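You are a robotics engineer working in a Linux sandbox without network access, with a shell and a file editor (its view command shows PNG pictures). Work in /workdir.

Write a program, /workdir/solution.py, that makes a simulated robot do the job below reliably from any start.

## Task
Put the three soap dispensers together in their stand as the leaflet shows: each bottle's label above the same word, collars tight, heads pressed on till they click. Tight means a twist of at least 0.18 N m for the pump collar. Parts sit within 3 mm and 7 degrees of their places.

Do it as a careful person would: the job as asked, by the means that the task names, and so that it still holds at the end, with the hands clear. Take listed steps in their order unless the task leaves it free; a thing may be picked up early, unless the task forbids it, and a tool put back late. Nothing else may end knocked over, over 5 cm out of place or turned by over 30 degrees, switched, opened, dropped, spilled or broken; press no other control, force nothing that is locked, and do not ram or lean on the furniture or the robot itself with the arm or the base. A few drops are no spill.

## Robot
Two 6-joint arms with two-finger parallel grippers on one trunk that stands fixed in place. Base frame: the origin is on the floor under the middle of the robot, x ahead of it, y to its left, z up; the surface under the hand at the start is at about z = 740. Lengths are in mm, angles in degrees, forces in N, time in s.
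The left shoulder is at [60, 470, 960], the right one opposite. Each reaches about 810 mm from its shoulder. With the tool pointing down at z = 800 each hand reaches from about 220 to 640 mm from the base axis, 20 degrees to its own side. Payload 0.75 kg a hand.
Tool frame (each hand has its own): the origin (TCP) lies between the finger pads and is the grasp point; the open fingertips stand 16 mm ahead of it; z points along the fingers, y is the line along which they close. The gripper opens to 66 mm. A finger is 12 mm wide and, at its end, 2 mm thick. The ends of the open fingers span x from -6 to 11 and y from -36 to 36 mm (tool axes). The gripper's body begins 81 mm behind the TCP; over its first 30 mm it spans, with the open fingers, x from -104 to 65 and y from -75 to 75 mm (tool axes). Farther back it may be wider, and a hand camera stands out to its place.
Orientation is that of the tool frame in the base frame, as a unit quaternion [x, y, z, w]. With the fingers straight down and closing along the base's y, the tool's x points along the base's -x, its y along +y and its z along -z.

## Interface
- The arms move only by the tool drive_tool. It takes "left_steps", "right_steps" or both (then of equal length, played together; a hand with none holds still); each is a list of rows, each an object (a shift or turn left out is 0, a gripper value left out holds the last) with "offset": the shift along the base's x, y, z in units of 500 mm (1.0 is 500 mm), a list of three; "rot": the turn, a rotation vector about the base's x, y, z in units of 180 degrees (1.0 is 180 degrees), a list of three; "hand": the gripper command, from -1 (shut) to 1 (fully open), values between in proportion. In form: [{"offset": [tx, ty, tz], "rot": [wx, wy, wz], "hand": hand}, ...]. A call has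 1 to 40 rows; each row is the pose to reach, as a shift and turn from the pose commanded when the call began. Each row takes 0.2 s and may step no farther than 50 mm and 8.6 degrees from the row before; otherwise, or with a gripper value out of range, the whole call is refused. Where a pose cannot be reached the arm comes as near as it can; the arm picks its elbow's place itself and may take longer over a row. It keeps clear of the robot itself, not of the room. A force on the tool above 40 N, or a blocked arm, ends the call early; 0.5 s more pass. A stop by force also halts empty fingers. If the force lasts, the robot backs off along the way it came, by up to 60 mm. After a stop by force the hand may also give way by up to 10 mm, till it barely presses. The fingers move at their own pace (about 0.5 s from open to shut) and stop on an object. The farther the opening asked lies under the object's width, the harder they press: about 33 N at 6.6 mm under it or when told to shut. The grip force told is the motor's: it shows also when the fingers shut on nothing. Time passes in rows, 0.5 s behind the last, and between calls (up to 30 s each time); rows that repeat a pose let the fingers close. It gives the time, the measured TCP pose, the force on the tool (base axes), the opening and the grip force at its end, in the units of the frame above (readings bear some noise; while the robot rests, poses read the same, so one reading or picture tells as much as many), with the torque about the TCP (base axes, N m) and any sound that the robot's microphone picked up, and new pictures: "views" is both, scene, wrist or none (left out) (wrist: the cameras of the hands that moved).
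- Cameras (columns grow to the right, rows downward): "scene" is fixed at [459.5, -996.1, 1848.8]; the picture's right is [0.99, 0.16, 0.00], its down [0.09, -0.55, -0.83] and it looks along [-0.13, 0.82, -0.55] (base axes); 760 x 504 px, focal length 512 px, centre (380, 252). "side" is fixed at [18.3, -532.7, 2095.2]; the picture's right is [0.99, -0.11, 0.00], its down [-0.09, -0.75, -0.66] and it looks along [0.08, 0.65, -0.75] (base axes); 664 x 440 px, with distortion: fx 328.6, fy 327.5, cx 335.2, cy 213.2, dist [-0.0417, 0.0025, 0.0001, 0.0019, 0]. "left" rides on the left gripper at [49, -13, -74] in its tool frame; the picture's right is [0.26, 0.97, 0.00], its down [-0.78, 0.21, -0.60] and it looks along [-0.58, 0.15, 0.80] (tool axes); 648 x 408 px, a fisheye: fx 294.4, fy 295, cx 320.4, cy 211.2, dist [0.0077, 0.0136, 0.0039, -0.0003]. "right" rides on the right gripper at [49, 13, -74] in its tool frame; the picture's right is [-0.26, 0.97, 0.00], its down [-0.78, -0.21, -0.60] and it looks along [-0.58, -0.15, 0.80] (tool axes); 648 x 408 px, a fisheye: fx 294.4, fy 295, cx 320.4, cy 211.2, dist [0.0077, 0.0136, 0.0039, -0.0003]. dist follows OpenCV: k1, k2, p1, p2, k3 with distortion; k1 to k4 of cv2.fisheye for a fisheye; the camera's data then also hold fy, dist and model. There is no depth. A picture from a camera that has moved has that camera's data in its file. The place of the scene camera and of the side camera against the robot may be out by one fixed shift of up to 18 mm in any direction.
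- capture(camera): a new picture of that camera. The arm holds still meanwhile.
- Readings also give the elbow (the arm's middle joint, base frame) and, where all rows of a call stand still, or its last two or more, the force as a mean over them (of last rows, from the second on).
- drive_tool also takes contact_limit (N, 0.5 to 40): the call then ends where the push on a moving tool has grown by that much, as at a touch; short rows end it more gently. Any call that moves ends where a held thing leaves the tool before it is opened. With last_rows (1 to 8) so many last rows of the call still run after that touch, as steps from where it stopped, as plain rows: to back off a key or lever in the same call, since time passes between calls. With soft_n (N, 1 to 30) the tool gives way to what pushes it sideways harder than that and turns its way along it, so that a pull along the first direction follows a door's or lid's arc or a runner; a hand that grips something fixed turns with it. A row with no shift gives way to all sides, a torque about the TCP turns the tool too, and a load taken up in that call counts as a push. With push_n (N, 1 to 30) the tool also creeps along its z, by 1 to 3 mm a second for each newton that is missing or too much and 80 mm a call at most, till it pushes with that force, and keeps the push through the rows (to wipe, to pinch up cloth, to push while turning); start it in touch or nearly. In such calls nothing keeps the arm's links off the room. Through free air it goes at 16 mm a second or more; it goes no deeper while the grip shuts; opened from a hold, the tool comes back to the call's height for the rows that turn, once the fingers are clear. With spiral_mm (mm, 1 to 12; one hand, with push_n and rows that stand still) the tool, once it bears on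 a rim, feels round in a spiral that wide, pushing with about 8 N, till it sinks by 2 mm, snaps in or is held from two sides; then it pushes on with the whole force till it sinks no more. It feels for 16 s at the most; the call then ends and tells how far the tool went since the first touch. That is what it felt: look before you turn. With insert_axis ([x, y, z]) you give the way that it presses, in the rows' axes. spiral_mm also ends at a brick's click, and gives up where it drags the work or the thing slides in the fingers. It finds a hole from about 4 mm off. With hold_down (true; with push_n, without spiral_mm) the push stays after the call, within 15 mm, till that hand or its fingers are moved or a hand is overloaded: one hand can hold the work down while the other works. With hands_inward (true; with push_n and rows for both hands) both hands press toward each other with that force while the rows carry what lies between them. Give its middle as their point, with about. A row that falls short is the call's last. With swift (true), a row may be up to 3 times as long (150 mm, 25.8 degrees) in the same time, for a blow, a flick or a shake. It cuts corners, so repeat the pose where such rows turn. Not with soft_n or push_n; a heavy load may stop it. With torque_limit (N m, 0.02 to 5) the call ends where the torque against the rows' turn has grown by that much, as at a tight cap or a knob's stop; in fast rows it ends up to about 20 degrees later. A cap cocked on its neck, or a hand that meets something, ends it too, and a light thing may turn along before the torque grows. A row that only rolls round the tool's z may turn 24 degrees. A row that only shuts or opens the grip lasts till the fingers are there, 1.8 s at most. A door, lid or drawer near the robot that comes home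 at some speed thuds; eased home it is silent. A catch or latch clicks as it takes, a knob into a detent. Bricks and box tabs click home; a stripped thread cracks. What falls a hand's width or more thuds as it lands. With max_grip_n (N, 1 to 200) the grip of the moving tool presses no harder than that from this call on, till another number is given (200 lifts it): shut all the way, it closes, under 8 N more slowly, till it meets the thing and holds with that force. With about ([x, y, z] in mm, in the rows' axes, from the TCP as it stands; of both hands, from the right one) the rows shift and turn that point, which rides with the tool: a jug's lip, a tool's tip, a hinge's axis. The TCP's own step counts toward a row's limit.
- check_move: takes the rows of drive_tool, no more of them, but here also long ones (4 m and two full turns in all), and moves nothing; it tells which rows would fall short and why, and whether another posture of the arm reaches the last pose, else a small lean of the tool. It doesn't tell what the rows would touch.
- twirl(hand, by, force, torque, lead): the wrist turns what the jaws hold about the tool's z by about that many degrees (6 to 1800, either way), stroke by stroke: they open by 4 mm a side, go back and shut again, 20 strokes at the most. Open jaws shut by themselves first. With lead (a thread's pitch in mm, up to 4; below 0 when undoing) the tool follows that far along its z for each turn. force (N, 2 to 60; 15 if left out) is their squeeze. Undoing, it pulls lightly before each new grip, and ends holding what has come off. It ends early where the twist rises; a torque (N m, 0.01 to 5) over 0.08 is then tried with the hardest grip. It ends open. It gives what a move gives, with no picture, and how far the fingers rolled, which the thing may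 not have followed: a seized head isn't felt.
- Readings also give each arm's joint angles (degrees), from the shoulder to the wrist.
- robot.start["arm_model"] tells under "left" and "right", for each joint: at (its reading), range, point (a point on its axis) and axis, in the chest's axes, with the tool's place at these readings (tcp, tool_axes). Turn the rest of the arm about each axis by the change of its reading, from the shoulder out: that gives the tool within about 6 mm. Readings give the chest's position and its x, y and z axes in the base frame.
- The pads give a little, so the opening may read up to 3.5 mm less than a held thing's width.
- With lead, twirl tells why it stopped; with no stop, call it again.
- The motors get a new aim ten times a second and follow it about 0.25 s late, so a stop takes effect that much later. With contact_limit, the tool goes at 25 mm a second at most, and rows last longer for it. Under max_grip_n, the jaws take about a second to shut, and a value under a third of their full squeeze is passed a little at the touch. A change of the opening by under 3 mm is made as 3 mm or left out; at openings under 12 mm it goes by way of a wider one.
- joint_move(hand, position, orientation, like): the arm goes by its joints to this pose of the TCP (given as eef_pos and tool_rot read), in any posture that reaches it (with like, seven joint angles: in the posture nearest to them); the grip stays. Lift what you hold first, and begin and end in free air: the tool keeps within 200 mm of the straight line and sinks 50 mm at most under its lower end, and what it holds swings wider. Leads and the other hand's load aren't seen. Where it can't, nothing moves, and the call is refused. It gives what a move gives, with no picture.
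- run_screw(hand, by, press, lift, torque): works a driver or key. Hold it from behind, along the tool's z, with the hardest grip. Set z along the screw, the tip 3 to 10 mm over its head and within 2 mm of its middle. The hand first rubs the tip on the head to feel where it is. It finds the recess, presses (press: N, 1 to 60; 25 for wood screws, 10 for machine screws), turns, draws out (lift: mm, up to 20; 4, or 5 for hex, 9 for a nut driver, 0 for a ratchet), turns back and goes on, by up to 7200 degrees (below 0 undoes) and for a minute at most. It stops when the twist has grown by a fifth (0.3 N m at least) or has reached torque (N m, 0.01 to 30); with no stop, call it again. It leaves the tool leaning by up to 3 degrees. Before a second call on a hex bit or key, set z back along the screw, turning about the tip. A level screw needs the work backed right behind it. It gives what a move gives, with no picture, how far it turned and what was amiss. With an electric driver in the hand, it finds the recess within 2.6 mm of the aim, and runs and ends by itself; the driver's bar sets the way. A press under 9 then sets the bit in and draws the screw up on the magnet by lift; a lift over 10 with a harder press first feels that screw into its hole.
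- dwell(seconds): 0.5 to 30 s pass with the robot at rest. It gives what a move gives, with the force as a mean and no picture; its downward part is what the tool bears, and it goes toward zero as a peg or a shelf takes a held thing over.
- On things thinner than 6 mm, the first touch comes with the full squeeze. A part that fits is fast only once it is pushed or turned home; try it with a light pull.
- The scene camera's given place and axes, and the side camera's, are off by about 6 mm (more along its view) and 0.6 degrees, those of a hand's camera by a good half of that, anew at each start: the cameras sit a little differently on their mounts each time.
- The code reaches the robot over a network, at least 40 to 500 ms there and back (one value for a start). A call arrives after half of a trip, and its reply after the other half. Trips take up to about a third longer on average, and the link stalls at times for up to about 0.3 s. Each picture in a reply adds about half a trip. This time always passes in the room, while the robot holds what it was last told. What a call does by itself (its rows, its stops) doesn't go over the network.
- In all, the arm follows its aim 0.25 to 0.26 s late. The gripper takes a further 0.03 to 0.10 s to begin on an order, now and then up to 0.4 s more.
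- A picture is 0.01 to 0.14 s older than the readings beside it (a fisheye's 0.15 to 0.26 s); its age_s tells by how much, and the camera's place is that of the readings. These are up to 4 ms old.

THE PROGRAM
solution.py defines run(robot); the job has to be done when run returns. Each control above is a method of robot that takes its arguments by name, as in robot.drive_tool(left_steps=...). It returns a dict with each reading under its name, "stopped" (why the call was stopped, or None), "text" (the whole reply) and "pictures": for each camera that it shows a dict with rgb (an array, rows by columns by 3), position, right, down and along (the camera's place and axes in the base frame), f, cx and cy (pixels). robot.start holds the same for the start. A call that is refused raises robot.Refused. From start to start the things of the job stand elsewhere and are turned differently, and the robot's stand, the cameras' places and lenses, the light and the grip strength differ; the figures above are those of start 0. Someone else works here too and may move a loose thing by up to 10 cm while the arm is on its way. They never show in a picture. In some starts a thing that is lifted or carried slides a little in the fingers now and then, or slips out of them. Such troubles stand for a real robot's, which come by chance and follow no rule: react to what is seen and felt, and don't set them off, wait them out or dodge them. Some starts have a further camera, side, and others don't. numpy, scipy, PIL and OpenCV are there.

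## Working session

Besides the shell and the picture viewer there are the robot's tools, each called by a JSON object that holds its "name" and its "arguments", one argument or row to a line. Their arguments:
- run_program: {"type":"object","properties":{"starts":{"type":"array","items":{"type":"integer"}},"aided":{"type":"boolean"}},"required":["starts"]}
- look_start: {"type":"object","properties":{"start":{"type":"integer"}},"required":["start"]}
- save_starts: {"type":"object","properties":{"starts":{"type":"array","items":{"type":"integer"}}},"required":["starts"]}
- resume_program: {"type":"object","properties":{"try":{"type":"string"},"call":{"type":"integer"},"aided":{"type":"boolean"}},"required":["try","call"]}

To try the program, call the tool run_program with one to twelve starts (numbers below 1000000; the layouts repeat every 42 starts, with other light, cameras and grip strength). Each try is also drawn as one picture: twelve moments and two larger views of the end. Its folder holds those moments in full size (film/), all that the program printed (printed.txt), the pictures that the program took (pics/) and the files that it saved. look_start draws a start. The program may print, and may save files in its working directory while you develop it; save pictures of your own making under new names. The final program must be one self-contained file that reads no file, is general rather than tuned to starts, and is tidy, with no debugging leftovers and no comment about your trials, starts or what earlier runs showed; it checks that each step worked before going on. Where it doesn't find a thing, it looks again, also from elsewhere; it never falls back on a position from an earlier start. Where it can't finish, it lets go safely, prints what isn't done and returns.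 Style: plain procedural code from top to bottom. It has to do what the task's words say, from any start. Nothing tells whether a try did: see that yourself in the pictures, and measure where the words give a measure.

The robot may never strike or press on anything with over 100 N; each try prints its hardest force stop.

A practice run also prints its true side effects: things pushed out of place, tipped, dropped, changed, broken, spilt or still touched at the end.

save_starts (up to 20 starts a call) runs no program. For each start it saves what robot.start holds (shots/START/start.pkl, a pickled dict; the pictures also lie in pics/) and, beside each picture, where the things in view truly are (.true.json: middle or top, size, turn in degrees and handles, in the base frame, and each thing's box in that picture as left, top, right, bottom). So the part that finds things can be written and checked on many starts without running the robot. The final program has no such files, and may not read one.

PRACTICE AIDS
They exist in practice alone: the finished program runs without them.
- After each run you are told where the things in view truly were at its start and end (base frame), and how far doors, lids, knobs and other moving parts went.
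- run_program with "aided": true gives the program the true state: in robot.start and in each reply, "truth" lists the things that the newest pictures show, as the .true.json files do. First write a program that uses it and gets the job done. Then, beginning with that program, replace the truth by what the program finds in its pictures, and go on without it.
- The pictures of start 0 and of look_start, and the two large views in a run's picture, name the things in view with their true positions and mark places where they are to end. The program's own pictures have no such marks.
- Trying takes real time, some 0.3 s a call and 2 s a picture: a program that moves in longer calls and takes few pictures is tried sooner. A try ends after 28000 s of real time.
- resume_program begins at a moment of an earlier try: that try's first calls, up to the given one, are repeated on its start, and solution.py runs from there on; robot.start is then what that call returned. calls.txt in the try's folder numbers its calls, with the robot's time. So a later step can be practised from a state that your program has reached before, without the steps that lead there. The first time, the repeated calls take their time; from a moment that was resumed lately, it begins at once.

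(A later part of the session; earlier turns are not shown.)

```bash
cd /workdir; cat src/c_camera.py src/d_shapes.py
```

```text
# ---------------------------------------------------------------- hand cameras and their calibration

# Corners of a finger (x, depth behind the pad, z in tool axes): at the tip, halfway up, at the knuckle, at the rail.
FINGER = np.array([[[-.83, -.12, 16], [8.45, 1.78, 16], [8.5, 0, 16], [-1, 2, 16]],
                   [[-17.57, 4.59, -30], [17.73, 21.69, -30], [20, 0, -30], [-12, 20, -30]],
                   [[-22, 5, -51], [32.5, 22, -51], [32, 3, -51], [-15, 22, -51]],
                   [[-12, 5, -62], [37, 22, -62], [36, 4, -62], [-12, 24, -62]],
                   [[-10, 5, -81], [28, 40, -81], [28, 5, -81], [-10, 40, -81]]])


def to_pixels(view, rays):
    """Fisheye projection of points in the camera's axes."""
    radius = np.hypot(rays[..., 0], rays[..., 1]) + 1e-9
    angle = np.arctan2(radius, rays[..., 2])
    k, a2 = view['dist'], angle * angle
    scale = angle * (1 + a2 * (k[0] + a2 * (k[1] + a2 * (k[2] + a2 * k[3])))) / radius
    return rays[..., :2] * scale[..., None] * view['focal'] + view['centre']


def to_rays(view, pixels):
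    xy = (pixels - view['centre']) / view['focal']
    bent = norm(xy) + 1e-9
    angle, k = bent, view['dist']
    for _ in range(6):
        a2 = angle * angle
        angle = bent / (1 + a2 * (k[0] + a2 * (k[1] + a2 * (k[2] + a2 * k[3]))))
    return np.concatenate([xy * (np.sin(angle) / bent)[..., None], np.cos(angle)[..., None]], -1)


def project(view, points):
    return to_pixels(view, (points - view['eye']) @ view['axes'])


def aim_view(view):
    """Where the camera truly stood, by the present calibration."""
    hand = view['hand']
    p, R = view['tool'] = forward(hand, view['q'] + S['offset'][hand])
    place, axes = S['mount'][hand]
    view['eye'] = p + R @ (place + S['shift'][hand])
    view['axes'] = R @ rot(S['lean'][hand]) @ axes
    view.pop('clear', None)


def keep_view(hand, picture):
    axes = Rotation.from_matrix(np.array([picture['right'], picture['down'], picture['along']]).T).as_matrix()
    p, R = forward(hand, S['q'][hand])
    if hand not in S['mount']:
        S['mount'][hand] = R.T @ (picture['position'] - p), R.T @ axes
    q = inverse(hand, p, axes @ S['mount'][hand][1].T)
    view = {'hand': hand, 'rgb': np.ascontiguousarray(picture['rgb'], np.uint8), 'gap': opening(hand),
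            'q': S['q'][hand] if q is None else q, 'dist': picture['dist'],
            'focal': np.array([picture['f'], picture['fy']]), 'centre': np.array([picture['cx'], picture['cy']])}
    aim_view(view)
    S['view'][hand] = view


def on_tool(view, points):
    return points @ view['tool'][1].T + view['tool'][0]


def clear_mask(view, margin):
    """1 where neither a finger nor the lens's rim is in the way."""
    hidden = np.zeros(view['rgb'].shape[:2], np.uint8)
    for side in (1, -1):
        corners = (FINGER + [0, view['gap'] / 2, 0]) * [1, side, 1]
        for low, high in zip(corners, corners[1:]):
            rings = np.linspace(low, high, 4)
            for pair in zip(rings, rings[1:]):
                pixels = project(view, on_tool(view, np.vstack(pair))).round().astype(np.int32)
                cv2.fillConvexPoly(hidden, cv2.convexHull(pixels), 1)
    rows, columns = np.indices(hidden.shape)
    hidden[np.hypot(columns - view['centre'][0], rows - view['centre'][1]) > 318] = 1
    return 1 - cv2.dilate(hidden, np.ones((2 * margin + 1, 2 * margin + 1), np.uint8))


def clear_map(view):
    if 'clear' not in view:
        view['clear'] = clear_mask(view, 3)
        view['clear'][[0, 1, 2, -3, -2, -1]] = view['clear'][:, [0, -1]] = 0
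    return view['clear']


def pixel_values(image, pixels):
    height, width = image.shape
    return image[np.clip(pixels[..., 1] + .5, 0, height - 1).astype(int),
                 np.clip(pixels[..., 0] + .5, 0, width - 1).astype(int)]


def is_clear(view, pixels):
    return pixel_values(clear_map(view), pixels) > 0


def sample(image, pixels):
    """The picture between its pixels, at a table of places."""
    pixels = pixels.astype(np.float32)
    return cv2.remap(image, pixels[..., 0], pixels[..., 1], cv2.INTER_LINEAR, borderMode=cv2.BORDER_REPLICATE)


def finger_misses(view, grey, span):
    """How far the fingers' outlines lie from where they are expected, and how the mount changes that."""
    lines = np.linspace(FINGER[0, :2], FINGER[1, :2], 15)[1:13].transpose(1, 0, 2) + [0, view['gap'] / 2, 0]
    points = on_tool(view, np.array([lines, lines * [1, -1, 1]]))
    pixels = project(view, points)
    normal = unit(np.gradient(pixels, axis=2))[..., ::-1] * [1, -1]
    normal *= np.sign(((pixels - pixels[:, ::-1]) * normal).sum((2, 3), keepdims=True))
    points, pixels, normal = points.reshape(-1, 3), pixels.reshape(-1, 2), normal.reshape(-1, 2)
    steps = np.arange(-span, span + .1, .25)
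    slope = ndimage.gaussian_filter1d(sample(grey, pixels[:, None] + steps[:, None] * normal[:, None]), 4, order=1)
    changes = [-np.broadcast_to(axis, points.shape) for axis in view['tool'][1].T]
    changes += [np.radians(np.cross(points - view['eye'], axis)) for axis in view['tool'][1].T]
    effect = np.array([((project(view, points + .1 * change) - pixels) * normal).sum(1) * 10 for change in changes])
    seen = slope.max(1) > 1.5
    return -steps[slope.argmax(1)][seen], effect.T[seen]


def matched_rays(views):
    """Rays to features that two pictures share."""
    sift = cv2.SIFT_create(nfeatures=1200, contrastThreshold=.015, enable_precise_upscale=True)
    rays, marks, found = [], [], []
    for view in views:
        keys, mark = sift.detectAndCompute(cv2.cvtColor(view['rgb'], cv2.COLOR_RGB2GRAY), 255 * clear_mask(view, 7))
        rays.append(to_rays(view, np.array([key.pt for key in keys]).reshape(-1, 2)))
        marks.append(np.sqrt(mark / mark.sum(1, keepdims=True)) if len(keys) > 10 else None)
    for i in range(len(views)):
        for j in range(i):
            if marks[i] is None or marks[j] is None:
                continue
            likeness = marks[i] @ marks[j].T
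            own, best = np.arange(len(likeness)), likeness.argmax(1)
            first, mutual = likeness[own, best], likeness.argmax(0)[best] == own
            likeness[own, best] = 0
            good = mutual & (1 - first < .55 * (1 - likeness.max(1)))
            if good.sum() >= 10:
                found.append((np.full(good.sum(), i), np.full(good.sum(), j), rays[i][good], rays[j][best[good]]))
    return [np.concatenate(column) for column in zip(*found)]


def calibrate(views, matches):
    """Joint offsets and camera mounts that make the shared rays meet."""
    first, second, rays_a, rays_b = matches
    prior = np.tile([1., .6, .6, 3.5, 2.5, 2.5, 3.5, 3.5, 3.5, .4, .4, .4], 2) ** -2.
    own = {hand: [view for view in views if view['hand'] == hand] for hand in HANDS}
    greys = {hand: np.mean([view['rgb'].mean(2, np.float32) for view in own[hand]], 0) for hand in HANDS}
    x = np.zeros(24)
    for width in (30, 20, 15, 10, 6, 4, 3, 2, 1.5, 1.2, 1, 1, .8, .7, .7, .7, None):
        for k, hand in enumerate(HANDS):
            S['offset'][hand], S['shift'][hand], S['lean'][hand] = np.split(x[12 * k:12 * k + 12], [6, 9])
        effect = np.zeros((len(views), 6, 24))
        for view, J in zip(views, effect):
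            aim_view(view)
            hand, k = view['hand'], 12 * HANDS.index(view['hand'])
            J[:, k:k + 6] = jacobian(hand, view['q'] + S['offset'][hand], view['eye'])
            J[:3, k + 6:k + 9] = J[3:, k + 9:k + 12] = view['tool'][1]
        eyes, axes = np.array([v['eye'] for v in views]), np.array([v['axes'] for v in views])
        a, b = np.einsum('nij,nj->ni', axes[first], rays_a), np.einsum('nij,nj->ni', axes[second], rays_b)
        base, normal = eyes[second] - eyes[first], np.cross(a, b)
        scale = 294 / np.sqrt(norm(np.cross(base, a)) ** 2 + norm(np.cross(base, b)) ** 2 + 400)
        miss = (normal * base).sum(1) * scale
        if width is None:
            return np.mean(abs(miss) < 1)
        turn_a, turn_b = np.radians(np.cross(a, np.cross(b, base))), np.radians(np.cross(b, np.cross(base, a)))
        G = (np.einsum('nk,nkm->nm', np.hstack([-normal, turn_a]), effect[first]) +
             np.einsum('nk,nkm->nm', np.hstack([normal, turn_b]), effect[second])) * scale[:, None]
        weight = .25 / (1 + (miss / width) ** 2) ** 2
        H, g = G.T @ (G * weight[:, None]) + np.diag(prior), G.T @ (weight * miss) + prior * x
        for k, hand in enumerate(HANDS if width < 2.5 else ()):
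            miss, G = finger_misses(own[hand][0], greys[hand], 5 * width ** 2 + 2)
            weight, mount = 6 / (1 + (miss / width ** 3) ** 2), slice(12 * k + 6, 12 * k + 12)
            H[mount, mount] += G.T @ (G * weight[:, None])
            g[mount] += G.T @ (weight * miss)
        x = x - np.linalg.solve(H, g)


# ---------------------------------------------------------------- shapes, and fitting their outlines to pictures

# A shape has rounds (radius, from z, to z) and bores about its z axis, blocks and pockets (middle, half sizes,
# corner radius). Its x axis is the way of the spout, the label or the stand's words.
PITCH = 90
SHAPES = {
    'seal': {'rounds': [(7.7, 0, 6.4), (12.1, 6.4, 9)], 'bores': [(6.3, 0, 9)]},
    'collar': {'rounds': [(17.1, 0, 18)], 'bores': [(6.5, 14.4, 18), (13.3, 0, 14.4)]},
    'spring': {'rounds': [(8.4, 0, 15.5)], 'bores': [(6.9, 0, 15.5)]},
    'head': {'rounds': [(11, 0, 13), (13, 13, 19.2), (11.1, 19.2, 21)], 'bores': [(4.5, 0, 10)],
             'blocks': [((24, 0, 16.1), (12.4, 3.9, 3.1), 1)]},
    'pump': {'rounds': [(2.4, -73.5, -25), (5.5, -25, 0), (11.8, 0, 1.8), (5.9, 1.8, 21), (3.8, 21, 30.5)]},
    'bottle': {'rounds': [(12.3, 88, 107)], 'bores': [(8.8, 60, 107)],
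               'blocks': [((0, 0, 44.8), (24.9, 24.9, 44.8), 4)]},
    'stand': {'blocks': [((0, 0, 17), (39.7, 134.8, 17), 1)],
              'pockets': [((0, k * PITCH, 23), (26.5, 26.5, 11), 0) for k in (-1, 0, 1)]},
    'rack': {'blocks': [((0, 0, 3), (45, 95, 3), 1), ((0, 0, 43), (18, 85, 43), 1)]},
    'board': {'blocks': [((0, 0, -6), (175, 440, 6), 1)]},
}


def skin_points(shape):
    """Points on the outer edges of each piece of a shape."""
    ring = np.array([rot_z(angle)[:, 0] for angle in range(0, 360, 30)])
    pieces = [np.vstack([r * ring + low * UP, r * ring + high * UP]) for r, low, high in shape.get('rounds', ())]
    return pieces + [box_points(*np.transpose([np.subtract(middle, half), np.add(middle, half)]), step=45)
                     for middle, half, _ in shape.get('blocks', ())]


def box_points(*ranges, step=20):
    grid = np.meshgrid(*[np.linspace(low, high, int((high - low) / step) + 2) for low, high in ranges])
    return np.stack(grid, -1).reshape(-1, 3)


def new_thing(kind, p, R, **more):
    pieces = skin_points(SHAPES[kind])
    skin = np.vstack(pieces)
    middle = np.array([0, 0, (skin[:, 2].min() + skin[:, 2].max()) / 2])
    return dict(kind=kind, shape=SHAPES[kind], p=np.array(p, float), R=R, pieces=pieces, skin=skin, middle=middle,
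                radius=norm(skin - middle).max(), spacing={'board': 12, 'stand': 5, 'rack': 5, 'bottle': 2.5}.get(kind, 1.5),
                pivot=10 * UP if kind == 'pump' else middle, **more)


def box_distance(excess):
    return norm(np.maximum(excess, 0)) + np.minimum(excess.max(-1), 0)


def distance(shape, points):
    """Signed distance of points, given in the shape's own axes."""
    radius, z = norm(points[..., :2]), points[..., 2]

    def to_round(r, low, high, extra=0):
        return box_distance(np.stack([radius - r, abs(z - (low + high) / 2) - (high - low) / 2 - extra], -1))
    solid = np.min([to_round(*part) for part in shape.get('rounds', ())] +
                   [box_distance(abs(points - middle) - half + corner) - corner
                    for middle, half, corner in shape.get('blocks', ())], 0)
    for bore in shape.get('bores', ()):
        solid = np.maximum(solid, -to_round(*bore, .6))
    for middle, half, _ in shape.get('pockets', ()):
        solid = np.maximum(solid, -box_distance(abs(points - middle) - half - [0, 0, .6]))
    return solid


def in_thing(thing, points):
    return (points - thing['p']) @ thing['R']


def on_thing(thing, points):
    return np.asarray(points, float) @ thing['R'].T + thing['p']


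def outline(shape, eye, spacing):
    """Points and tangents of the edges that face an eye, all in the shape's own axes."""
    points, tangents = [], []

    def add_line(a, b):
        count = int(norm(b - a) / spacing + .6)
        points.append(a + np.outer((np.arange(count) + .5) / max(count, 1), b - a))
        tangents.append(np.tile(unit(b - a), (count, 1)))
    rounds, bores = shape.get('rounds', []), shape.get('bores', [])
    for r, low, high in rounds + bores:
        angle = np.linspace(0, 2 * np.pi, int(2 * np.pi * r / spacing) + 4, endpoint=False)
        ring = np.stack([np.cos(angle), np.sin(angle), 0 * angle], 1)
        for z, out in ((low, -1), (high, 1)):
            rim = r * ring + z * UP
            if (r, low, high) in rounds:
                edge = distance(shape, rim + .8 * (ring + out * UP)) > .9
            else:
                edge = (distance(shape, rim + .5 * (ring + out * UP)) > -.2) & (abs(distance(shape, rim)) < .2)
            points.append(rim[edge])
            tangents.append(np.cross(UP, ring)[edge])
        if (r, low, high) in rounds and norm(eye[:2]) > r:
            for side in (1, -1):
                foot = rot_z(heading(eye) + side * np.degrees(np.arccos(r / norm(eye[:2]))))[:, 0] * r
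                add_line(foot + low * UP, foot + high * UP)
    for middle, half, corner in shape.get('blocks', []) + shape.get('pockets', []):
        for along, u, v in (np.roll(np.eye(3), k, 0) for k in range(3)):
            for a, b in ((u, v), (u, -v), (-u, v), (-u, -v)):
                core = middle + (a + b) * (np.array(half) - corner)
                facing = [(eye - core) @ face > corner for face in (a, b)]
                normal = unit(a + b)
                if facing[0] != facing[1]:
                    normal = unit(np.cross(along, eye - core))
                    normal *= np.sign(normal @ (a + b))
                if corner < 2 and (corner or (a + b)[2] > 0) or facing[0] != facing[1] and corner:
                    reach = along * (np.array(half) - corner)
                    add_line(core + corner * normal - reach, core + corner * normal + reach)
    points, tangents = np.vstack(points), np.vstack(tangents)
    toward = unit(eye - points)[:, None] * np.r_[0, .7:20:1.3, np.geomspace(21, 120, 14)][:, None]
    seen = distance(shape, points[:, None] + toward).min(1) > -.25
    return points[seen], tangents[seen]


def seen_outline(thing, view, covers=()):
    """A thing's edges in a picture: points, pixels and the edges' directions there (as doubled angles)."""
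    eye = in_thing(thing, view['eye'])
    points, tangents = outline(thing['shape'], eye, thing['spacing'] * max(1, norm(eye) / 200))
    points, tangents = on_thing(thing, points), tangents @ thing['R'].T
    pixels = project(view, points)
    way = unit(project(view, points + .1 * tangents) - pixels)
    seen = is_clear(view, pixels)
    line = np.linspace(middle_of(thing), view['eye'], 30)
    for cover in covers:
        if distance(cover['shape'], in_thing(cover, line)).min() < thing['radius'] + 8 and len(points):
            sight = np.linspace(points + 2 * unit(view['eye'] - points), view['eye'], 50)
            seen &= distance(cover['shape'], in_thing(cover, sight)).min(0) > 1.5
    doubled = np.stack([way[:, 1] ** 2 - way[:, 0] ** 2, -2 * way[:, 0] * way[:, 1]], 1)
    return points[seen], pixels[seen], doubled[seen]


def edge_strength(view, pixels, doubled, blur):
    """0 to 1: how plainly the picture has an edge of the right direction at each pixel."""
    size, flat = view['rgb'].shape[1::-1], pixels.reshape(-1, 2)
    low = np.clip(flat.min(0) - 3 * blur - 3, 0, np.subtract(size, 8)).astype(int)
    high = np.clip(flat.max(0) + 3 * blur + 4, low + 8, size).astype(int)
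    patch = cv2.GaussianBlur(view['rgb'][low[1]:high[1], low[0]:high[0]].astype(np.float32), (0, 0), blur)
    gx, gy = cv2.Sobel(patch, -1, 1, 0, scale=1 / 8), cv2.Sobel(patch, -1, 0, 1, scale=1 / 8)
    gain = (blur ** 2 + .6) / (cv2.blur(patch.mean(2), (15, 15)) + 30) ** 2
    field = np.dstack([(gx * gx - gy * gy).sum(2) * gain, 2 * (gx * gy).sum(2) * gain]).astype(np.float32)
    strength = np.sqrt(np.maximum((sample(field, pixels - low) * doubled).sum(-1), 0))
    return strength / (strength + .08)


def fit(thing, views, spread, covers=(), rounds=7, axes=np.eye(3)):
    """Shift and turn a thing till its outline lies on the pictures' edges.

    The spread (mm and degrees, along and about the axes) is how far it may be off. Returns a copy with the mean strength of those edges as its score."""
    thing, spread = dict(thing), np.array(spread, float)
    random, cover, moved = np.random.default_rng(0), np.diag(spread ** 2), np.zeros(6)
    for step in range(rounds + 1):
        if step in (0, 2, 4):
            edges = [(view, *seen_outline(thing, view, covers)) for view in views]
            edges = [(view, in_thing(thing, points), doubled) for view, points, _, doubled in edges if len(points) > 5]
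        if not edges:
            return dict(thing, score=0., count=0)
        tries = random.multivariate_normal(np.zeros(6), cover, 1 if step == rounds else 240 if step else 700)
        tries[0] = 0
        total, count = 0, 0
        pivot = on_thing(thing, thing['pivot'])
        for view, local, doubled in edges:
            points = on_thing(thing, local)
            pixels = project(view, points)
            changes = [np.broadcast_to(axis, points.shape) for axis in axes.T]
            changes += [np.radians(np.cross(axis, points - pivot)) for axis in axes.T]
            effect = np.array([project(view, points + change) - pixels for change in changes])
            shifts = (tries @ effect.reshape(6, -1)).reshape(len(tries), -1, 2)
            blur = np.clip(.3 * shifts.std(0).mean(), .7, 3.5)
            total = total + edge_strength(view, pixels + shifts, doubled, blur).sum(1)
            count += len(points)
        if step == rounds:
            return dict(thing, score=float(total[0] / count), count=count)
        merit = total / count - .004 * (((moved + tries) / (spread + 1e-6)) ** 2).sum(1)
        best = tries[np.argsort(-merit)[:14]]
        change = best[:4].mean(0) if step else best[0]
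        cover = .8 * (best - change).T @ (best - change) / len(best) + .1 * cover
        moved += change
        turn = rot(axes @ change[3:])
        thing['R'], thing['p'] = turn @ thing['R'], pivot + axes @ change[:3] + turn @ (thing['p'] - pivot)
```

```bash
cd /workdir; cat src/e_room.py src/f_plan.py src/h_search.py
```

```text
# ---------------------------------------------------------------- keeping clear of the room

FINGER_POINTS = np.vstack([np.linspace(low, high, count, endpoint=False).reshape(-1, 3)
                           for low, high, count in zip(FINGER, FINGER[1:], (7, 2, 1, 2))])
PALM_POINTS = np.vstack([box_points((-28, 32), (-75, 75), (-111, -81), step=31),
                         box_points((-104, -50), (-25, 25), (-125, -81), step=45),
                         box_points((32, 65), (-30, 30), (-100, -70), step=35)])
ARM_RADIUS = 42
BOARD_THICKNESS = 12
WRIST_REACH = 598


def middle_of(thing):
    return on_thing(thing, thing['middle'])


def is_among(thing, things):
    return any(thing is other for other in things)


def of_kind(kind, things=None):
    return [thing for thing in (S['things'] if things is None else things) if thing['kind'] == kind]


def standing_things(skip=()):
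    return [thing for thing in S['things'] if not is_among(thing, [*skip, *S['held'].values()])]


def inside_board(points):
    """How far points lie inside the board's edges, seen from above."""
    return (SHAPES['board']['blocks'][0][1] - abs(in_thing(S['board'], points)))[..., :2].min(-1)


def ground_under(points, margin=0):
    return S['board']['p'][2] - BOARD_THICKNESS * (inside_board(points) < -margin)


def from_leaflets(points):
    return (points - S['leaflets'][0]) @ S['leaflets'][1]


def from_things(points, things, radius=0.):
    """The least distance between some balls and the things or the leaflets, up to 30 mm."""
    radius = np.broadcast_to(radius, len(points))
    least = min(30, (from_leaflets(points) - radius).min())
    for thing in things:
        near = norm(points - middle_of(thing)) - radius < thing['radius'] + least
        if near.any():
            least = min(least, (distance(thing['shape'], in_thing(thing, points[near])) - radius[near]).min())
    return least


def hand_points(gap):
    finger = FINGER_POINTS + [0, gap / 2, 0]
    return np.vstack([finger, finger * [1, -1, 1], PALM_POINTS])


def clearance(hand, q, gap, things):
    """How far the arm stays above the ground, and from all else."""
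    elbow, wrist, p, R, _ = links(hand, q + S['offset'][hand])
    points = hand_points(gap) @ R.T + p
    balls = np.vstack([np.linspace(p - 135 * R[:, 2], wrist, 3), np.linspace(wrist, elbow, 6)[1:]])
    radius = np.r_[np.zeros(len(points)), np.full(len(balls), ARM_RADIUS)]
    points = np.vstack([points, balls])
    return (points[:, 2] - radius - ground_under(points, 6)).min(), from_things(points, things, radius)


def lifted(hand, q, level):
    """The same way of the tool with all that it carries above a level, drawn in from the leaflets and full stretch."""
    p, R = forward(hand, q + S['offset'][hand])
    points, load = hand_points(opening(hand)), S['held'][hand]
    if load is not None:
        points = np.vstack([points, on_thing(load['hold'], load['skin'])])
    points = points @ R.T + p
    rise = max(0, level - points[:, 2].min())
    p = p + rise * UP
    away = S['leaflets'][1] * [1, 1, 0]
    p = p + away / norm(away) ** 2 * np.clip(25 - from_leaflets(points + rise * UP).min(), 0, rise / 2)
    wrist = p - WRIST_TO_TCP * R[:, 2] - shoulder(hand)
    reach = max(WRIST_REACH, norm(wrist - rise * UP))
    p = p - unit(wrist * [1, 1, 0]) * max(0, norm(wrist[:2]) - np.sqrt(reach ** 2 - wrist[2] ** 2))
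    higher = inverse(hand, p, R)
    return q if higher is None or rise == 0 else np.clip(higher - S['offset'][hand], JOINT_LOW, JOINT_HIGH)


def safe_level():
    tops = [on_thing(thing, thing['skin'])[:, 2].max() for thing in standing_things()]
    return max(tops + [S['board']['p'][2] + 118]) + 22


def follow(hand, corners, speed=36, **options):
    """Along a row of close postures, at an even pace with a gentle start and end."""
    corners = np.array([S['q'][hand], *corners])
    frames = [forward(hand, q) for q in corners]
    steps = [max(norm(a[0] - b[0]) / speed, norm(rotvec(a[1] @ b[1].T)) / 6.5, abs(turn).max() / 11, 1e-6)
             for a, b, turn in zip(frames, frames[1:], np.diff(corners, axis=0))]
    along = np.r_[0, np.cumsum(steps)]
    for count in range(1, 400):
        pace = np.minimum(1, np.minimum(.4 * np.arange(1, count + 1), .3 * np.arange(count, 0, -1)))
        if pace.sum() >= along[-1]:
            break
    marks = np.cumsum(pace) / pace.sum() * along[-1]
    path = list(np.transpose([np.interp(marks, along, column) for column in corners.T])) + [corners[-1]]
    while len(path) > 40:
        unhindered(drive({hand: path[:30]}))
        path = path[30:]
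    unhindered(drive({hand: path}, **options))


def rising(hand, q, level):
    low = forward(hand, q)[0][2] - 110
    return [lifted(hand, q, height) for height in np.linspace(min(low, level), level, 16)]


def rise(hand, **options):
    follow(hand, rising(hand, S['q'][hand], safe_level()), **options)


def cross(hand, goal, **options):
    """Up over everything, across, and down to a posture."""
    start, level = S['q'][hand], safe_level()
    across = [lifted(hand, q, level) for q in np.linspace(start, goal, 24)]
    follow(hand, rising(hand, start, level) + across + rising(hand, goal, level)[::-1] + [goal], **options)


def parking(hand):
    return joints_for(hand, np.array([270, -470. * SIDE[hand], 990]), tool_frame(-10 * SIDE[hand]))


def is_parked(hand):
    return abs(parking(hand) - S['q'][hand]).max() < 5


def park(hand):
    if not is_parked(hand):
        cross(hand, parking(hand))


def travel(hand, goal, **options):
    if goal is None:
        raise Trouble('the %s arm does not reach there' % hand)
    park(OTHER[hand])
    cross(hand, goal, **options)


# ---------------------------------------------------------------- choosing how to hold a thing

# Width between the pads, height of the pads' contact on the thing, the fingertips' lead over that contact, squeeze.
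GRIPS = {'bottle': (49.8, 76, 9, 200), 'seal': (24.2, 7.7, 3.2, 14), 'pump': (11.8, 12, 6, 200),
         'collar': (34.2, 11.5, 6.5, 200), 'spring': (16.8, 10.5, 5, 12), 'head': (26, 16, 6, 200)}
SPINS = range(-180, 180, 15)
TILTS = (0, 12, -12, 24, -24, 35, -35, 45, -45, 55)


def contact_on_tool(thing):
    return np.array([2.5, 0, 16 - GRIPS[thing['kind']][2]])


def contact_on_thing(thing):
    return GRIPS[thing['kind']][1] * UP


def wide_gap(thing):
    return min(66, GRIPS[thing['kind']][0] + 14)


def tilt_of(R):
    return np.degrees(np.arccos(np.clip(R[2, 2], -1, 1)))


def grips_for(thing):
    """Tool axes, in the thing's axes, that close on its sides."""
    yaws = {'bottle': (0, 90, 180, -90), 'head': (0, 180, 20, -20, 160, -160, 40, -40, 140, -140)}
    tilts = TILTS + ((-55, 68, -68, 80, -80, 90, -90) if tilt_of(thing['R']) > 10 else ())
    return [tool_frame(yaw, tilt) for tilt in tilts for yaw in yaws.get(thing['kind'], SPINS)]


def pose_cost(hand, p, R, point, gap, things, lift):
    """How awkward it is to come down to a pose of the tool from this far above it; infinite where that can't be."""
    postures = [joints_for(hand, p + height * UP, R, point, 2) for height in (0, lift)]
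    if any(q is None for q in postures):
        return np.inf
    above, beside = clearance(hand, postures[0], gap, things)
    if above < 1.5 or beside < 2:
        return np.inf
    beside = min(beside, clearance(hand, np.mean(postures, 0), gap, things)[1])
    tight = np.minimum(postures - JOINT_LOW, JOINT_HIGH - postures).min(0)
    return np.inf if beside < 2 else (3 * max(0, 12 - beside) + np.maximum(0, 14 - tight).sum() +
                                      max(0, 60 - postures[0][2]) + abs(postures[0][[3, 5]]).sum() / 40)


def plan_transfer(thing, goals, hands=HANDS, around=(), lift=45):
    """The cheapest hand, grip and goal for moving a thing to one of some poses. Around: what it is to sit in."""
    point, gap = contact_on_tool(thing), wide_gap(thing)
    others = standing_things([thing])
    drawn_out = 85 if thing['kind'] == 'pump' and tilt_of(thing['R']) < 10 else 45
    beside = [other for other in others if not is_among(other, around)]
    options = []
    for hand in hands:
        for grip in grips_for(thing):
            for p, R in goals:
                options.append((.5 * tilt_of(-thing['R'] @ grip) + tilt_of(-R @ grip), hand, grip, p, R))
    known, best = {}, {'cost': np.inf}

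    def cost_at(hand, p, R, grip, things, lift):
        key = hand, lift, np.round(p).tobytes(), (np.round(R @ grip, 2) + 0.).tobytes()
        if key not in known:
            known[key] = pose_cost(hand, p + R @ contact_on_thing(thing), R @ grip, point, gap, things, lift)
        return known[key]
    for cost, hand, grip, p, R in sorted(options, key=lambda option: option[0]):
        if cost > best['cost']:
            break
        if thing['kind'] == 'pump' and grip[2, 0] < -.45:
            cost += 40
        cost += cost_at(hand, thing['p'], thing['R'], grip, others, drawn_out)
        if cost < best['cost']:
            cost += cost_at(hand, p, R, grip, beside, lift)
        if cost < best['cost']:
            best = {'cost': cost, 'hand': hand, 'grip': grip, 'p': p, 'R': R}
    return best


# ---------------------------------------------------------------- looking round

# Places, yaws and tilts of the left and the right tool from which their cameras take in the whole table.
SURVEY = [((330, 230, 1000, -10, -5), (330, -160, 1000, 10, -5)), ((320, 430, 1000, 0, -5), (320, 0, 1000, 0, -5)),
          ((340, 620, 1000, 15, 0), (430, -50, 990, 85, 5)), ((520, 660, 990, -60, 0), (480, -150, 990, 5, 10)),
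          ((500, 520, 990, 85, -5), (480, -250, 990, 80, 0)), ((500, 420, 990, 0, 0), (470, -350, 990, 20, 0)),
          ((490, 300, 990, 80, 0), (330, -400, 1000, 0, -5)), ((480, 200, 990, -15, 10), (450, -280, 990, -75, 0)),
          ((430, 130, 990, -85, 0), (380, -330, 960, 30, 25)), ((330, 60, 1000, -10, 0), (400, -330, 960, -20, 20))]
# The nearest point, in tool axes, that the hand camera is aimed at, and the way to farther ones.
NEAR_SIGHT, FARTHER = np.array([-33., 0., 50.]), np.array([-.55, 0, .83])
SURE = {'bottle': .4, 'seal': .45, 'pump': 1, 'collar': .38, 'spring': .28, 'head': .42}


def survey():
    """Pictures of the whole table, each time from somewhat different poses."""
    views, turn = [], (0, -20, 20)[S['surveys'] % 3]
    for count, pair in enumerate(SURVEY, 1):
        goals = {hand: joints_for(hand, np.array(place[:3]), tool_frame(place[3] + turn, place[4]), np.zeros(3))
                 for hand, place in zip(HANDS, pair)}
        if all(q is not None for q in goals.values()) and not swing(goals, gap=66, views='wrist')['stopped']:
            views += S['view'].values()
            for hand in HANDS if S['surveys'] == 0 else ():
                trim_aim(hand, goals[hand], 1 / count)
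    S['surveys'] += 1
    return views


def look_round(point, count, far=0, shunned=()):
    """Pictures of a point from ways that differ from each other and from the shunned ones."""
    options, views, shunned, things = [], [], list(shunned), standing_things()
    lowest = 25 if len(of_kind('bottle')) == 3 else 125
    for hand, more, tilt, yaw in itertools.product(HANDS, (0, 40, 100), (0, -20, 20, 40), range(-180, 180, 30)):
        R, aim = tool_frame(yaw, tilt), NEAR_SIGHT + (far + more) * FARTHER
        q = joints_for(hand, point, R, aim, 4)
        if q is not None:
            options.append((hand, q, more, R @ (S['mount'][hand][0] - aim)))

    def cost(option):
        hand, q, more, sight = option
        likeness = max([unit(sight) @ way for way in shunned] + [.4])
        return more / 100 + abs(q - S['q'][hand]).max() / 300 + 3 * likeness + .3 * is_parked(hand)
    for _ in range(count):
        for hand, q, _, sight in sorted(options, key=cost):
            above, beside = clearance(hand, q, 66, things)
            line = np.linspace(point + unit(sight) * (35 + far / 2), point + sight, 20)
            if above > lowest and beside > 15 and from_things(line, things) > 0:
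                travel(hand, q, gap=66, views='wrist')
                views.append(S['view'][hand])
                shunned.append(unit(sight))
                break
    return views


def forget(thing):
    S['things'][:] = [other for other in S['things'] if other is not thing]


def add_bottle(spot, colour, views):
    fixed = of_kind('stand') + of_kind('rack')
    bottle = find_pose(['bottle'], spot, views, fixed, [colour], [0])
    if bottle['merit'] < SURE['bottle']:
        bottle = find_pose(['bottle'], spot, views, fixed, [colour], [0, 20, 45, 90])
    if bottle['merit'] > .15:
        bottle.update(colour=colour, checked=bottle['merit'] > SURE['bottle'] and not bottle['lean'])
        read_label(bottle, views)
        S['things'].append(bottle)


def add_small_parts(views):
    """First those that show plainly, then others after a closer look."""
    spots, looks = small_spots(views, S['things']), 0
    for closely, (_, spot, names, kinds) in itertools.product((False, True), spots):
        kinds = [kind for kind in kinds if len(of_kind(kind)) < 3 and (closely or kind != 'pump')]
        middle = spot + (ground_under(spot) + 8) * UP
        if kinds and looks < 6 and from_things(middle[None], S['things']) > 4:
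            looks += closely
            closer, tilts = (look_round(middle, 2), [0, 25, 55, 90, 125, 180]) if closely else ([], [0, 180])
            part = find_pose(kinds, spot, views + closer, S['things'], names, tilts)
            if part['merit'] > (.2 if closely else SURE.get(part.get('kind'), 1)):
                S['things'].append(part)


def search(views):
    """Add to the known things those that the pictures show."""
    things = S['things']
    for spot, colour in bottle_spots(views, things):
        add_bottle(spot, colour, views)
    for kind, finder in (('stand', find_stand), ('rack', find_rack)):
        things += [] if of_kind(kind) else finder(views, things)
    things += find_racked_pumps(views, things)
    for bottle in [bottle for bottle in of_kind('bottle') if not bottle['checked']]:
        closer = look_round(middle_of(bottle), 2, 60)
        forget(bottle)
        add_bottle(middle_of(bottle) * [1, 1, 0], bottle['colour'], views + closer)
    for bottle in of_kind('bottle'):
        bottle['checked'] = True
    if any(len(of_kind(kind)) < 3 for kind in SMALL):
        add_small_parts(views)


def all_known():
    return all(len(of_kind(kind)) == 3 for kind in GRIPS) and of_kind('stand') and of_kind('rack')


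def search_table():
    for hand in HANDS:
        park(hand)
    search(survey())


def prepare(robot):
    """Calibrate the arms and cameras on a first survey, and find everything."""
    S.update(robot=robot, q={}, aim={}, mount={}, view={}, wood={}, things=[], held=dict.fromkeys(HANDS), failed=[],
             snaps=0, surveys=0)
    for name, size in (('offset', 6), ('shift', 3), ('lean', 3)):
        S[name] = {hand: np.zeros(size) for hand in HANDS}
    take(robot.start)
    for hand, q in S['q'].items():
        S['aim'][hand] = q + sag_and_friction(hand, q)[0]
    views = list(S['view'].values()) + survey()
    matches = matched_rays(views)
    calibrate(views, matches)
    learn_wood(views)
    find_board(views)
    find_leaflets(views, matches)
    search(views)
```

```bash
cd /workdir; cat src/g_find.py
```

```text
# ---------------------------------------------------------------- finding things by their colours

# Logarithms of red over green, of blue over green and of brightness, all against the board's wood.
PALETTE = {'wood': (0, 0, -.1), 'table': (-.29, .35, 0), 'grey': (-.11, .2, -.2), 'black': (-.08, .17, -1.2),
           'brown': (.17, -.06, -.85), 'red': (.62, .07, -.9), 'blue': (-.5, .66, -.55), 'green': (-.58, -.3, -.3),
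           'orange': (.43, -.6, -.4)}
COLOURS = ('blue', 'green', 'orange')
SMALL = ('seal', 'pump', 'collar', 'spring', 'head')
CELL = 2.5
AREA = np.stack(np.meshgrid(np.arange(170, 760, CELL), np.arange(-680, 860, CELL), [0.], indexing='ij'), -1)[:, :, 0]


def learn_wood(views):
    """The wood's colour in each hand's camera."""
    middle = box_points((340, 460), (-200, 450), (752, 752), step=8)
    for hand in HANDS:
        seen = [(view, project(view, middle)) for view in views if view['hand'] == hand]
        S['wood'][hand] = np.median(np.vstack([sample(view['rgb'], pixels[None])[0][is_clear(view, pixels)]
                                               for view, pixels in seen]), 0)


def colour_map(view):
    """For each pixel, the nearest colour's place in the palette."""
    if 'colours' not in view:
        soft = cv2.GaussianBlur(view['rgb'].astype(np.float32), (0, 0), .8)
        logs = np.log((soft + 8) / (S['wood'][view['hand']] + 8)) @ [[1, 0, 0], [-1, -1, .2], [0, 1, 0]]
        palette = np.array(list(PALETTE.values())) * [1, 1, .2]
        view['colours'] = (logs @ palette.T - (palette ** 2).sum(1) / 2).argmax(2).astype(np.uint8)
    return view['colours']


def coloured(places, names):
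    return np.isin(places, [list(PALETTE).index(name) for name in names])


def paint(image, thing, view, corner=(0, 0)):
    for piece in thing['pieces']:
        pixels = (project(view, on_thing(thing, piece)) - corner) * 4
        cv2.fillConvexPoly(image, cv2.convexHull(pixels.round().astype(np.int32)), 1, shift=2)
    return image


def open_map(view, known):
    """The colours where neither the fingers nor known things are in the way, and -1 elsewhere."""
    hidden = np.zeros(view['rgb'].shape[:2], np.uint8)
    for thing in known:
        if (on_thing(thing, thing['skin']) - view['eye']).dot(view['axes'][:, 2]).min() > -20:
            paint(hidden, thing, view)
    return np.where(clear_map(view) > cv2.dilate(hidden, np.ones((5, 5))), colour_map(view).astype(np.int8), -1)


def votes(views, points, known=()):
    """For each colour, the share of the pictures that show it at these points; near ones count most."""
    flat = points.reshape(-1, 3).astype(np.float32)
    tally = np.zeros((len(PALETTE) + 1, len(flat)), np.float32)
    for view in views:
        weight = (62500 / np.maximum(((flat - view['eye'].astype(np.float32)) ** 2).sum(1), 62500)) ** 1.5
        near = np.flatnonzero(weight > .08)
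        tally[pixel_values(open_map(view, known), project(view, flat[near])), near] += weight[near]
    return dict(zip(PALETTE, (tally[:-1] / (tally[:-1].sum(0) + .15)).reshape(-1, *points.shape[:-1])))


def find_box(merit, half, yaws, level):
    """Place and axes of the rectangle that has the most merit inside it and the least around it."""
    size, best = max(merit.shape) + 100, (-np.inf,)
    for yaw in yaws:
        to_map = cv2.getRotationMatrix2D((size / 2, size / 2), yaw, 1)
        to_map[:, 2] += (np.array(merit.shape[::-1]) - size) / 2
        turned = cv2.warpAffine(merit.astype(np.float32), to_map, (size, size), flags=cv2.WARP_INVERSE_MAP + 1)
        inner, outer = (cv2.boxFilter(turned, -1, [int(h / CELL + rim) * 2 + 1 for h in half[::-1]], normalize=False)
                        for rim in (0, 4))
        _, most, _, place = cv2.minMaxLoc(2 * inner - outer)
        if most > best[0]:
            best = most, AREA[0, 0] + [*(to_map @ [*place, 1])[::-1] * CELL, level], rot_z(yaw)
    return best[1:]


def best_views(views, point, known=(), count=5):
    """The nearest pictures that show a point."""
    def remoteness(view):
        sight = np.linspace(point, view['eye'], 40)[2:]
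        hidden = not is_clear(view, project(view, point)) or from_things(sight, known) < 0
        return norm(view['eye'] - point) + 1000 * hidden
    ranked = sorted((remoteness(view), k) for k, view in enumerate(views))
    return [views[k] for far, k in ranked[:count] if far < 700]


def find_board(views):
    """The board, and the part of the area that the table takes up."""
    seen = votes(views, AREA + 748 * UP)
    p, R = find_box(seen['wood'] - .5, SHAPES['board']['blocks'][0][1][:2], np.arange(-8, 8.1, .5), 752)
    S['board'] = fit(new_thing('board', p, R), views, [3, 3, 3, 0, 0, .3])
    table = ndimage.binary_opening(seen['table'] > .6, iterations=2) & (inside_board(AREA) > -350)
    corners = cv2.convexHull(np.argwhere(table | (inside_board(AREA) > -20))[:, ::-1].astype(np.int32))
    S['table'] = ndimage.binary_erosion(cv2.fillConvexPoly(np.zeros(table.shape), corners, 1), iterations=2)


def find_leaflets(views, matches):
    """The leaning plane on which most of the features behind the board lie."""
    first, second, rays_a, rays_b = matches
    eyes, axes = np.array([view['eye'] for view in views]), np.array([view['axes'] for view in views])
    a, b = np.einsum('nij,nj->ni', axes[first], rays_a), np.einsum('nij,nj->ni', axes[second], rays_b)
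    base, normal = eyes[second] - eyes[first], np.cross(a, b)
    points = eyes[first] + a * ((np.cross(base, b) * normal).sum(1) / (norm(normal) ** 2 + 1e-9))[:, None]
    points = points[(norm(normal) > .15) & (abs((unit(normal) * base).sum(1)) < 2) & (points[:, 2] > 770)]
    back = on_thing(S['board'], [175, 0, -BOARD_THICKNESS])
    planes = [(back + [offset, 0, 0], rot_z(yaw) @ rot_y(-60) @ UP)
              for offset in range(10, 110, 2) for yaw in np.arange(-6, 6.1, .5)]
    S['leaflets'] = max(planes, key=lambda plane: np.exp(-((points - plane[0]) @ plane[1] / 3) ** 2).sum())
    S['table'] &= from_leaflets(AREA + back[2] * UP) > 3


def over_table(points):
    return pixel_values(S['table'], ((points - AREA[0, 0]) / CELL)[..., 1::-1])


def find_stand(views, known):
    """The stand, with its x axis toward the words, and the colour of each pocket's word."""
    level = S['board']['p'][2]
    seen = votes(views, AREA + (level + 18) * UP, known)
    merit = (seen['grey'] + seen['black'] - .3) * S['table']
    stand = new_thing('stand', *find_box(merit, (40, 135), range(-90, 90, 2), level))
    stand = fit(stand, best_views(views, middle_of(stand), known, 7), [4, 4, 1.5, 0, 0, 1.5], known)
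    tags = np.array([box_points((32, 35), (k * PITCH - 15, k * PITCH + 15), (34, 34), step=3) for k in (-1, 0, 1)])
    sides = []
    for turned in (stand, dict(stand, R=stand['R'] @ rot_z(180))):
        seen = votes(views, on_thing(turned, tags), known)
        sides += [dict(turned, colours=order, words=np.mean([seen[name][k].mean() for k, name in enumerate(order)]))
                  for order in itertools.permutations(COLOURS)]
    stand = max(sides, key=lambda side: side['words'])
    return [stand] if stand['score'] > .35 and stand['words'] > .15 else []


def find_rack(views, known):
    level = S['board']['p'][2]
    merit = (votes(views, AREA + (level + 4) * UP, known)['brown'] - .3) * (inside_board(AREA) > -25)
    rack = new_thing('rack', *find_box(merit, (45, 95), range(-90, 90, 2), level))
    rack = fit(rack, best_views(views, middle_of(rack), known, 7), [5, 4, 1, 0, 0, 2], known)
    return [rack] if rack['score'] > .25 else []


def find_racked_pumps(views, known):
    pumps = []
    for rack in of_kind('rack', known):
        for hole in on_thing(rack, [[0, -55, 86], [0, 0, 86], [0, 55, 86]]):
            if all(norm(pump['p'] - hole) > 20 for pump in of_kind('pump', known)):
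                pumps.append(fit(new_thing('pump', hole, np.eye(3)), best_views(views, hole + 15 * UP),
                                 [2.5, 2.5, 1.5, 0, 0, 0], known))
    return [pump for pump in pumps if pump['score'] > .4][:3 - len(of_kind('pump', known))]


def at_rest(thing, spot, R):
    """A copy of a thing, turned so and resting on the ground with its middle over a spot."""
    thing = dict(thing, R=R, p=spot - R @ thing['middle'])
    skin = on_thing(thing, thing['skin'])
    return dict(thing, p=thing['p'] + (ground_under(skin, -3) - skin[:, 2]).max() * UP)


def overlap(thing, windows):
    """How well a thing's silhouette matches the patches of its colour, from 0 to 1."""
    both, either = 0, 1
    for view, corner, shown, open_ in windows:
        drawn = (paint(np.zeros(shown.shape, np.uint8), thing, view, corner) > 0) & open_
        both, either = both + (drawn & shown).sum(), either + (drawn | shown).sum()
    return both / either


def windows_round(middle, radius, views, known, names):
    """In each picture, the filled patches of some colours about a place. Grey ones count only before the table."""
    windows = []
    for view in views:
        scale = 294 / norm(view['eye'] - middle)
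        low, high = (np.maximum(project(view, middle) + side * scale * radius, 0).astype(int) for side in (-1, 1))
        places = open_map(view, known)[low[1]:high[1], low[0]:high[0]]
        if min(places.shape) > 4:
            open_ = places >= 0
            if 'grey' in names:
                rays = to_rays(view, np.indices(places.shape)[::-1].transpose(1, 2, 0) + low) @ view['axes'].T
                drop = view['eye'][2] - S['board']['p'][2] + BOARD_THICKNESS
                open_ &= over_table(view['eye'] + rays * drop / np.maximum(-rays[..., 2:], .01))
            shown = (coloured(places, names) & open_).astype(np.uint8)
            for way, size in ((cv2.MORPH_CLOSE, 3 * scale), (cv2.MORPH_OPEN, 2 * scale)):
                shown = cv2.morphologyEx(shown, way, np.ones([int(size / 2) * 2 + 3] * 2))
                shown = ndimage.binary_fill_holes(shown).astype(np.uint8)
            windows.append((view, low, (shown > 0) & open_, open_))
    return windows


def match_silhouette(thing, spot, tilt, windows):
    """Resting poses near a spot, leaning by about so much, whose silhouettes match: one for either way round."""
    spins = {'bottle': range(0, 90, 18), 'head': range(0, 360, 24)}.get(thing['kind'], [0])
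    lean, random = bool(tilt % 180), np.random.default_rng(0)
    guesses = [at_rest(thing, spot, rot_z(yaw) @ rot_y(tilt) @ rot_z(spin))
               for yaw in range(0, 360 if lean else 1, 20) for spin in spins[::1 + 2 * lean]]
    poses = []
    for _ in range(1 + lean):
        best = max((dict(guess, match=overlap(guess, windows)) for guess in guesses), key=lambda guess: guess['match'])
        for size in np.geomspace(.3, .03, 110 if lean else 40):
            turn = rot(random.normal(0, 70 * size, 3) * [lean, lean, 1])
            guess = at_rest(thing, middle_of(best) + random.normal(0, size * thing['radius'] / 2, 3), turn @ best['R'])
            guess['match'] = overlap(guess, windows)
            best = max(best, guess, key=lambda pose: pose['match'])
        poses.append(dict(best, spread=[2.5, 2.5, 1.5 + lean, 5 * lean, 5 * lean, 4]))
        axis, middle = best['R'][:, 2], middle_of(best)
        guesses = [at_rest(thing, middle + shift * axis, rot(180 * about) @ best['R'])
                   for shift in np.linspace(-.3, .3, 5) * thing['radius'] for about in (UP, best['R'][:, 0])]
    return poses


def match_edges(thing, spot, tilt, views):
    """The same for shiny things, which have no silhouette of their own colour."""
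    lean = bool(tilt % 180)
    slant = 9 * bool(tilt % 90)
    poses = [fit(at_rest(thing, spot, rot_z(yaw) @ rot_y(tilt)), views[:2], [5, 5, 1 + slant / 3, slant, slant, 14 * lean], rounds=3)
             for yaw in range(0, 360 if lean else 1, 45)]
    return [dict(pose, match=pose['score'] + .25, spread=[2, 2, 1.5, slant / 2, slant / 2, 5 * lean])
            for pose in sorted(poses, key=lambda pose: -pose['score'])[:2]]


def darkness(thing, views):
    """The share of black in a thing's silhouette."""
    places = [colour_map(view)[paint(np.zeros_like(clear_map(view)), thing, view) & clear_map(view) > 0] for view in views]
    return coloured(np.concatenate([[0], *places]), ['black']).mean()


def find_pose(kinds, spot, views, known, names, tilts):
    """Of some kinds of thing, leaning by one of the tilts, what best explains the pictures at a spot."""
    big = 'bottle' in kinds
    middle = spot + (ground_under(spot) + (40 if big else 9)) * UP
    views, best = best_views(views, middle, known), {'merit': 0, 'score': 0}
    windows = windows_round(middle, 85 if big else 60 if 'pump' in kinds else 32, views, known, names)
    dark = darkness(at_rest(new_thing('spring', spot, np.eye(3)), spot, np.eye(3)), views)
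    for kind in kinds:
        if not big and (dark < .1 if kind == 'head' else dark > .5):
            continue
        thing, guesses = new_thing(kind, spot, np.eye(3)), []
        for tilt in [tilt for tilt in tilts if kind != 'spring' or tilt <= 90]:
            if kind in ('collar', 'spring') and len(tilts) > 2:
                guesses += match_edges(thing, spot, tilt, views)
            else:
                guesses += match_silhouette(thing, spot, tilt, windows)
        guesses.sort(key=lambda pose: -pose['match'])
        for guess in guesses[:5]:
            if guess['match'] > max(.25, guesses[0]['match'] - .15):
                guess = fit(guess, views, guess['spread'], known)
                guess['merit'] = guess['score'] + .2 * overlap(guess, windows) - .04 * (guess['spread'][3] > 0)
                if big or (darkness(guess, views) > .3) == (kind == 'head'):
                    best = max(best, dict(guess, views=views), key=lambda pose: pose['merit'])
    return best


def peaks(merit, blur, least, count):
    smooth = cv2.GaussianBlur(merit, (0, 0), blur / CELL)
    tops = (smooth == ndimage.maximum_filter(smooth, int(4 * blur / CELL) + 1)) & (smooth > least)
    order = np.argsort(-smooth[tops])[:count]
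    return AREA[tops][order], smooth[tops][order]


def read_label(bottle, views):
    """Add what pictures show of the four faces, and turn the bottle's x axis to the likeliest label."""
    patch, frame = box_points((25, 25), (-13, 13), (42, 70), step=5), box_points((25, 25), (-13, 13), (14, 26), step=5)
    evidence = np.array(bottle.get('label', np.zeros(4)))
    for face in range(4):
        turned = dict(bottle, R=bottle['R'] @ rot_z(90 * face))
        for view in views:
            facing = unit(view['eye'] - on_thing(turned, [25, 0, 55])) @ turned['R'][:, 0]
            if facing > .15:
                inner, outer = (pixel_values(open_map(view, ()), project(view, on_thing(turned, points)))
                                for points in (patch, frame))
                white = coloured(inner, ('grey', 'table', 'wood')).mean() * coloured(outer, [bottle['colour']]).mean()
                evidence[face] += facing * (white ** 2 - coloured(inner, [bottle['colour']]).mean() ** 2)
    face = evidence.argmax()
    bottle.update(R=bottle['R'] @ rot_z(90 * face), label=np.roll(evidence, -face))


def label_known(bottle):
    return bottle['label'][0] - bottle['label'][1:].max() > .15


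def bottle_spots(views, known):
    """For each missing bottle, where its colour shows most."""
    level = S['board']['p'][2]
    wanted = [colour for colour in COLOURS if all(thing.get('colour') != colour for thing in known)]
    seen = [votes(views, AREA + (level + height) * UP, known) for height in (12, 35, 60) if wanted]
    in_front = from_leaflets(AREA + (level + 60) * UP) > 0
    return [(spot, colour) for colour in wanted
            for spot in peaks(np.mean([layer[colour] ** 3 for layer in seen], 0) * in_front, 15, .1, 1)[0]]


def small_spots(views, known):
    """Where small parts may lie, the plainest first, with their colours and kinds. Long streaks don't count."""
    inside, level, spots = inside_board(AREA), S['board']['p'][2], []
    high, low = (votes(views, AREA + (level + height) * UP, known) for height in (7, -5))
    high['grey'] += high['table'] * (inside > 8)
    high['red'] *= 1.5
    for names, kinds in ((('red',), ['seal']), (('grey', 'black'), ['collar', 'head', 'spring', 'pump'])):
        merit = np.maximum(sum(high[name] for name in names) * (inside > -12), sum(low[name] for name in names) * (inside < 3))
        streaks = np.maximum(ndimage.median_filter(merit, (1, 41)), ndimage.median_filter(merit, (61, 1)))
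        merit = (merit ** 2 - streaks ** 2) * S['table']
        spots += [(height, spot, names + ('table',) * int(len(names) > 1 and inside_board(spot) > 35), kinds)
                  for spot, height in zip(*peaks(merit, 5.5, .05, 5 * len(kinds)))]
    return sorted(spots, key=lambda spot: -spot[0])
```

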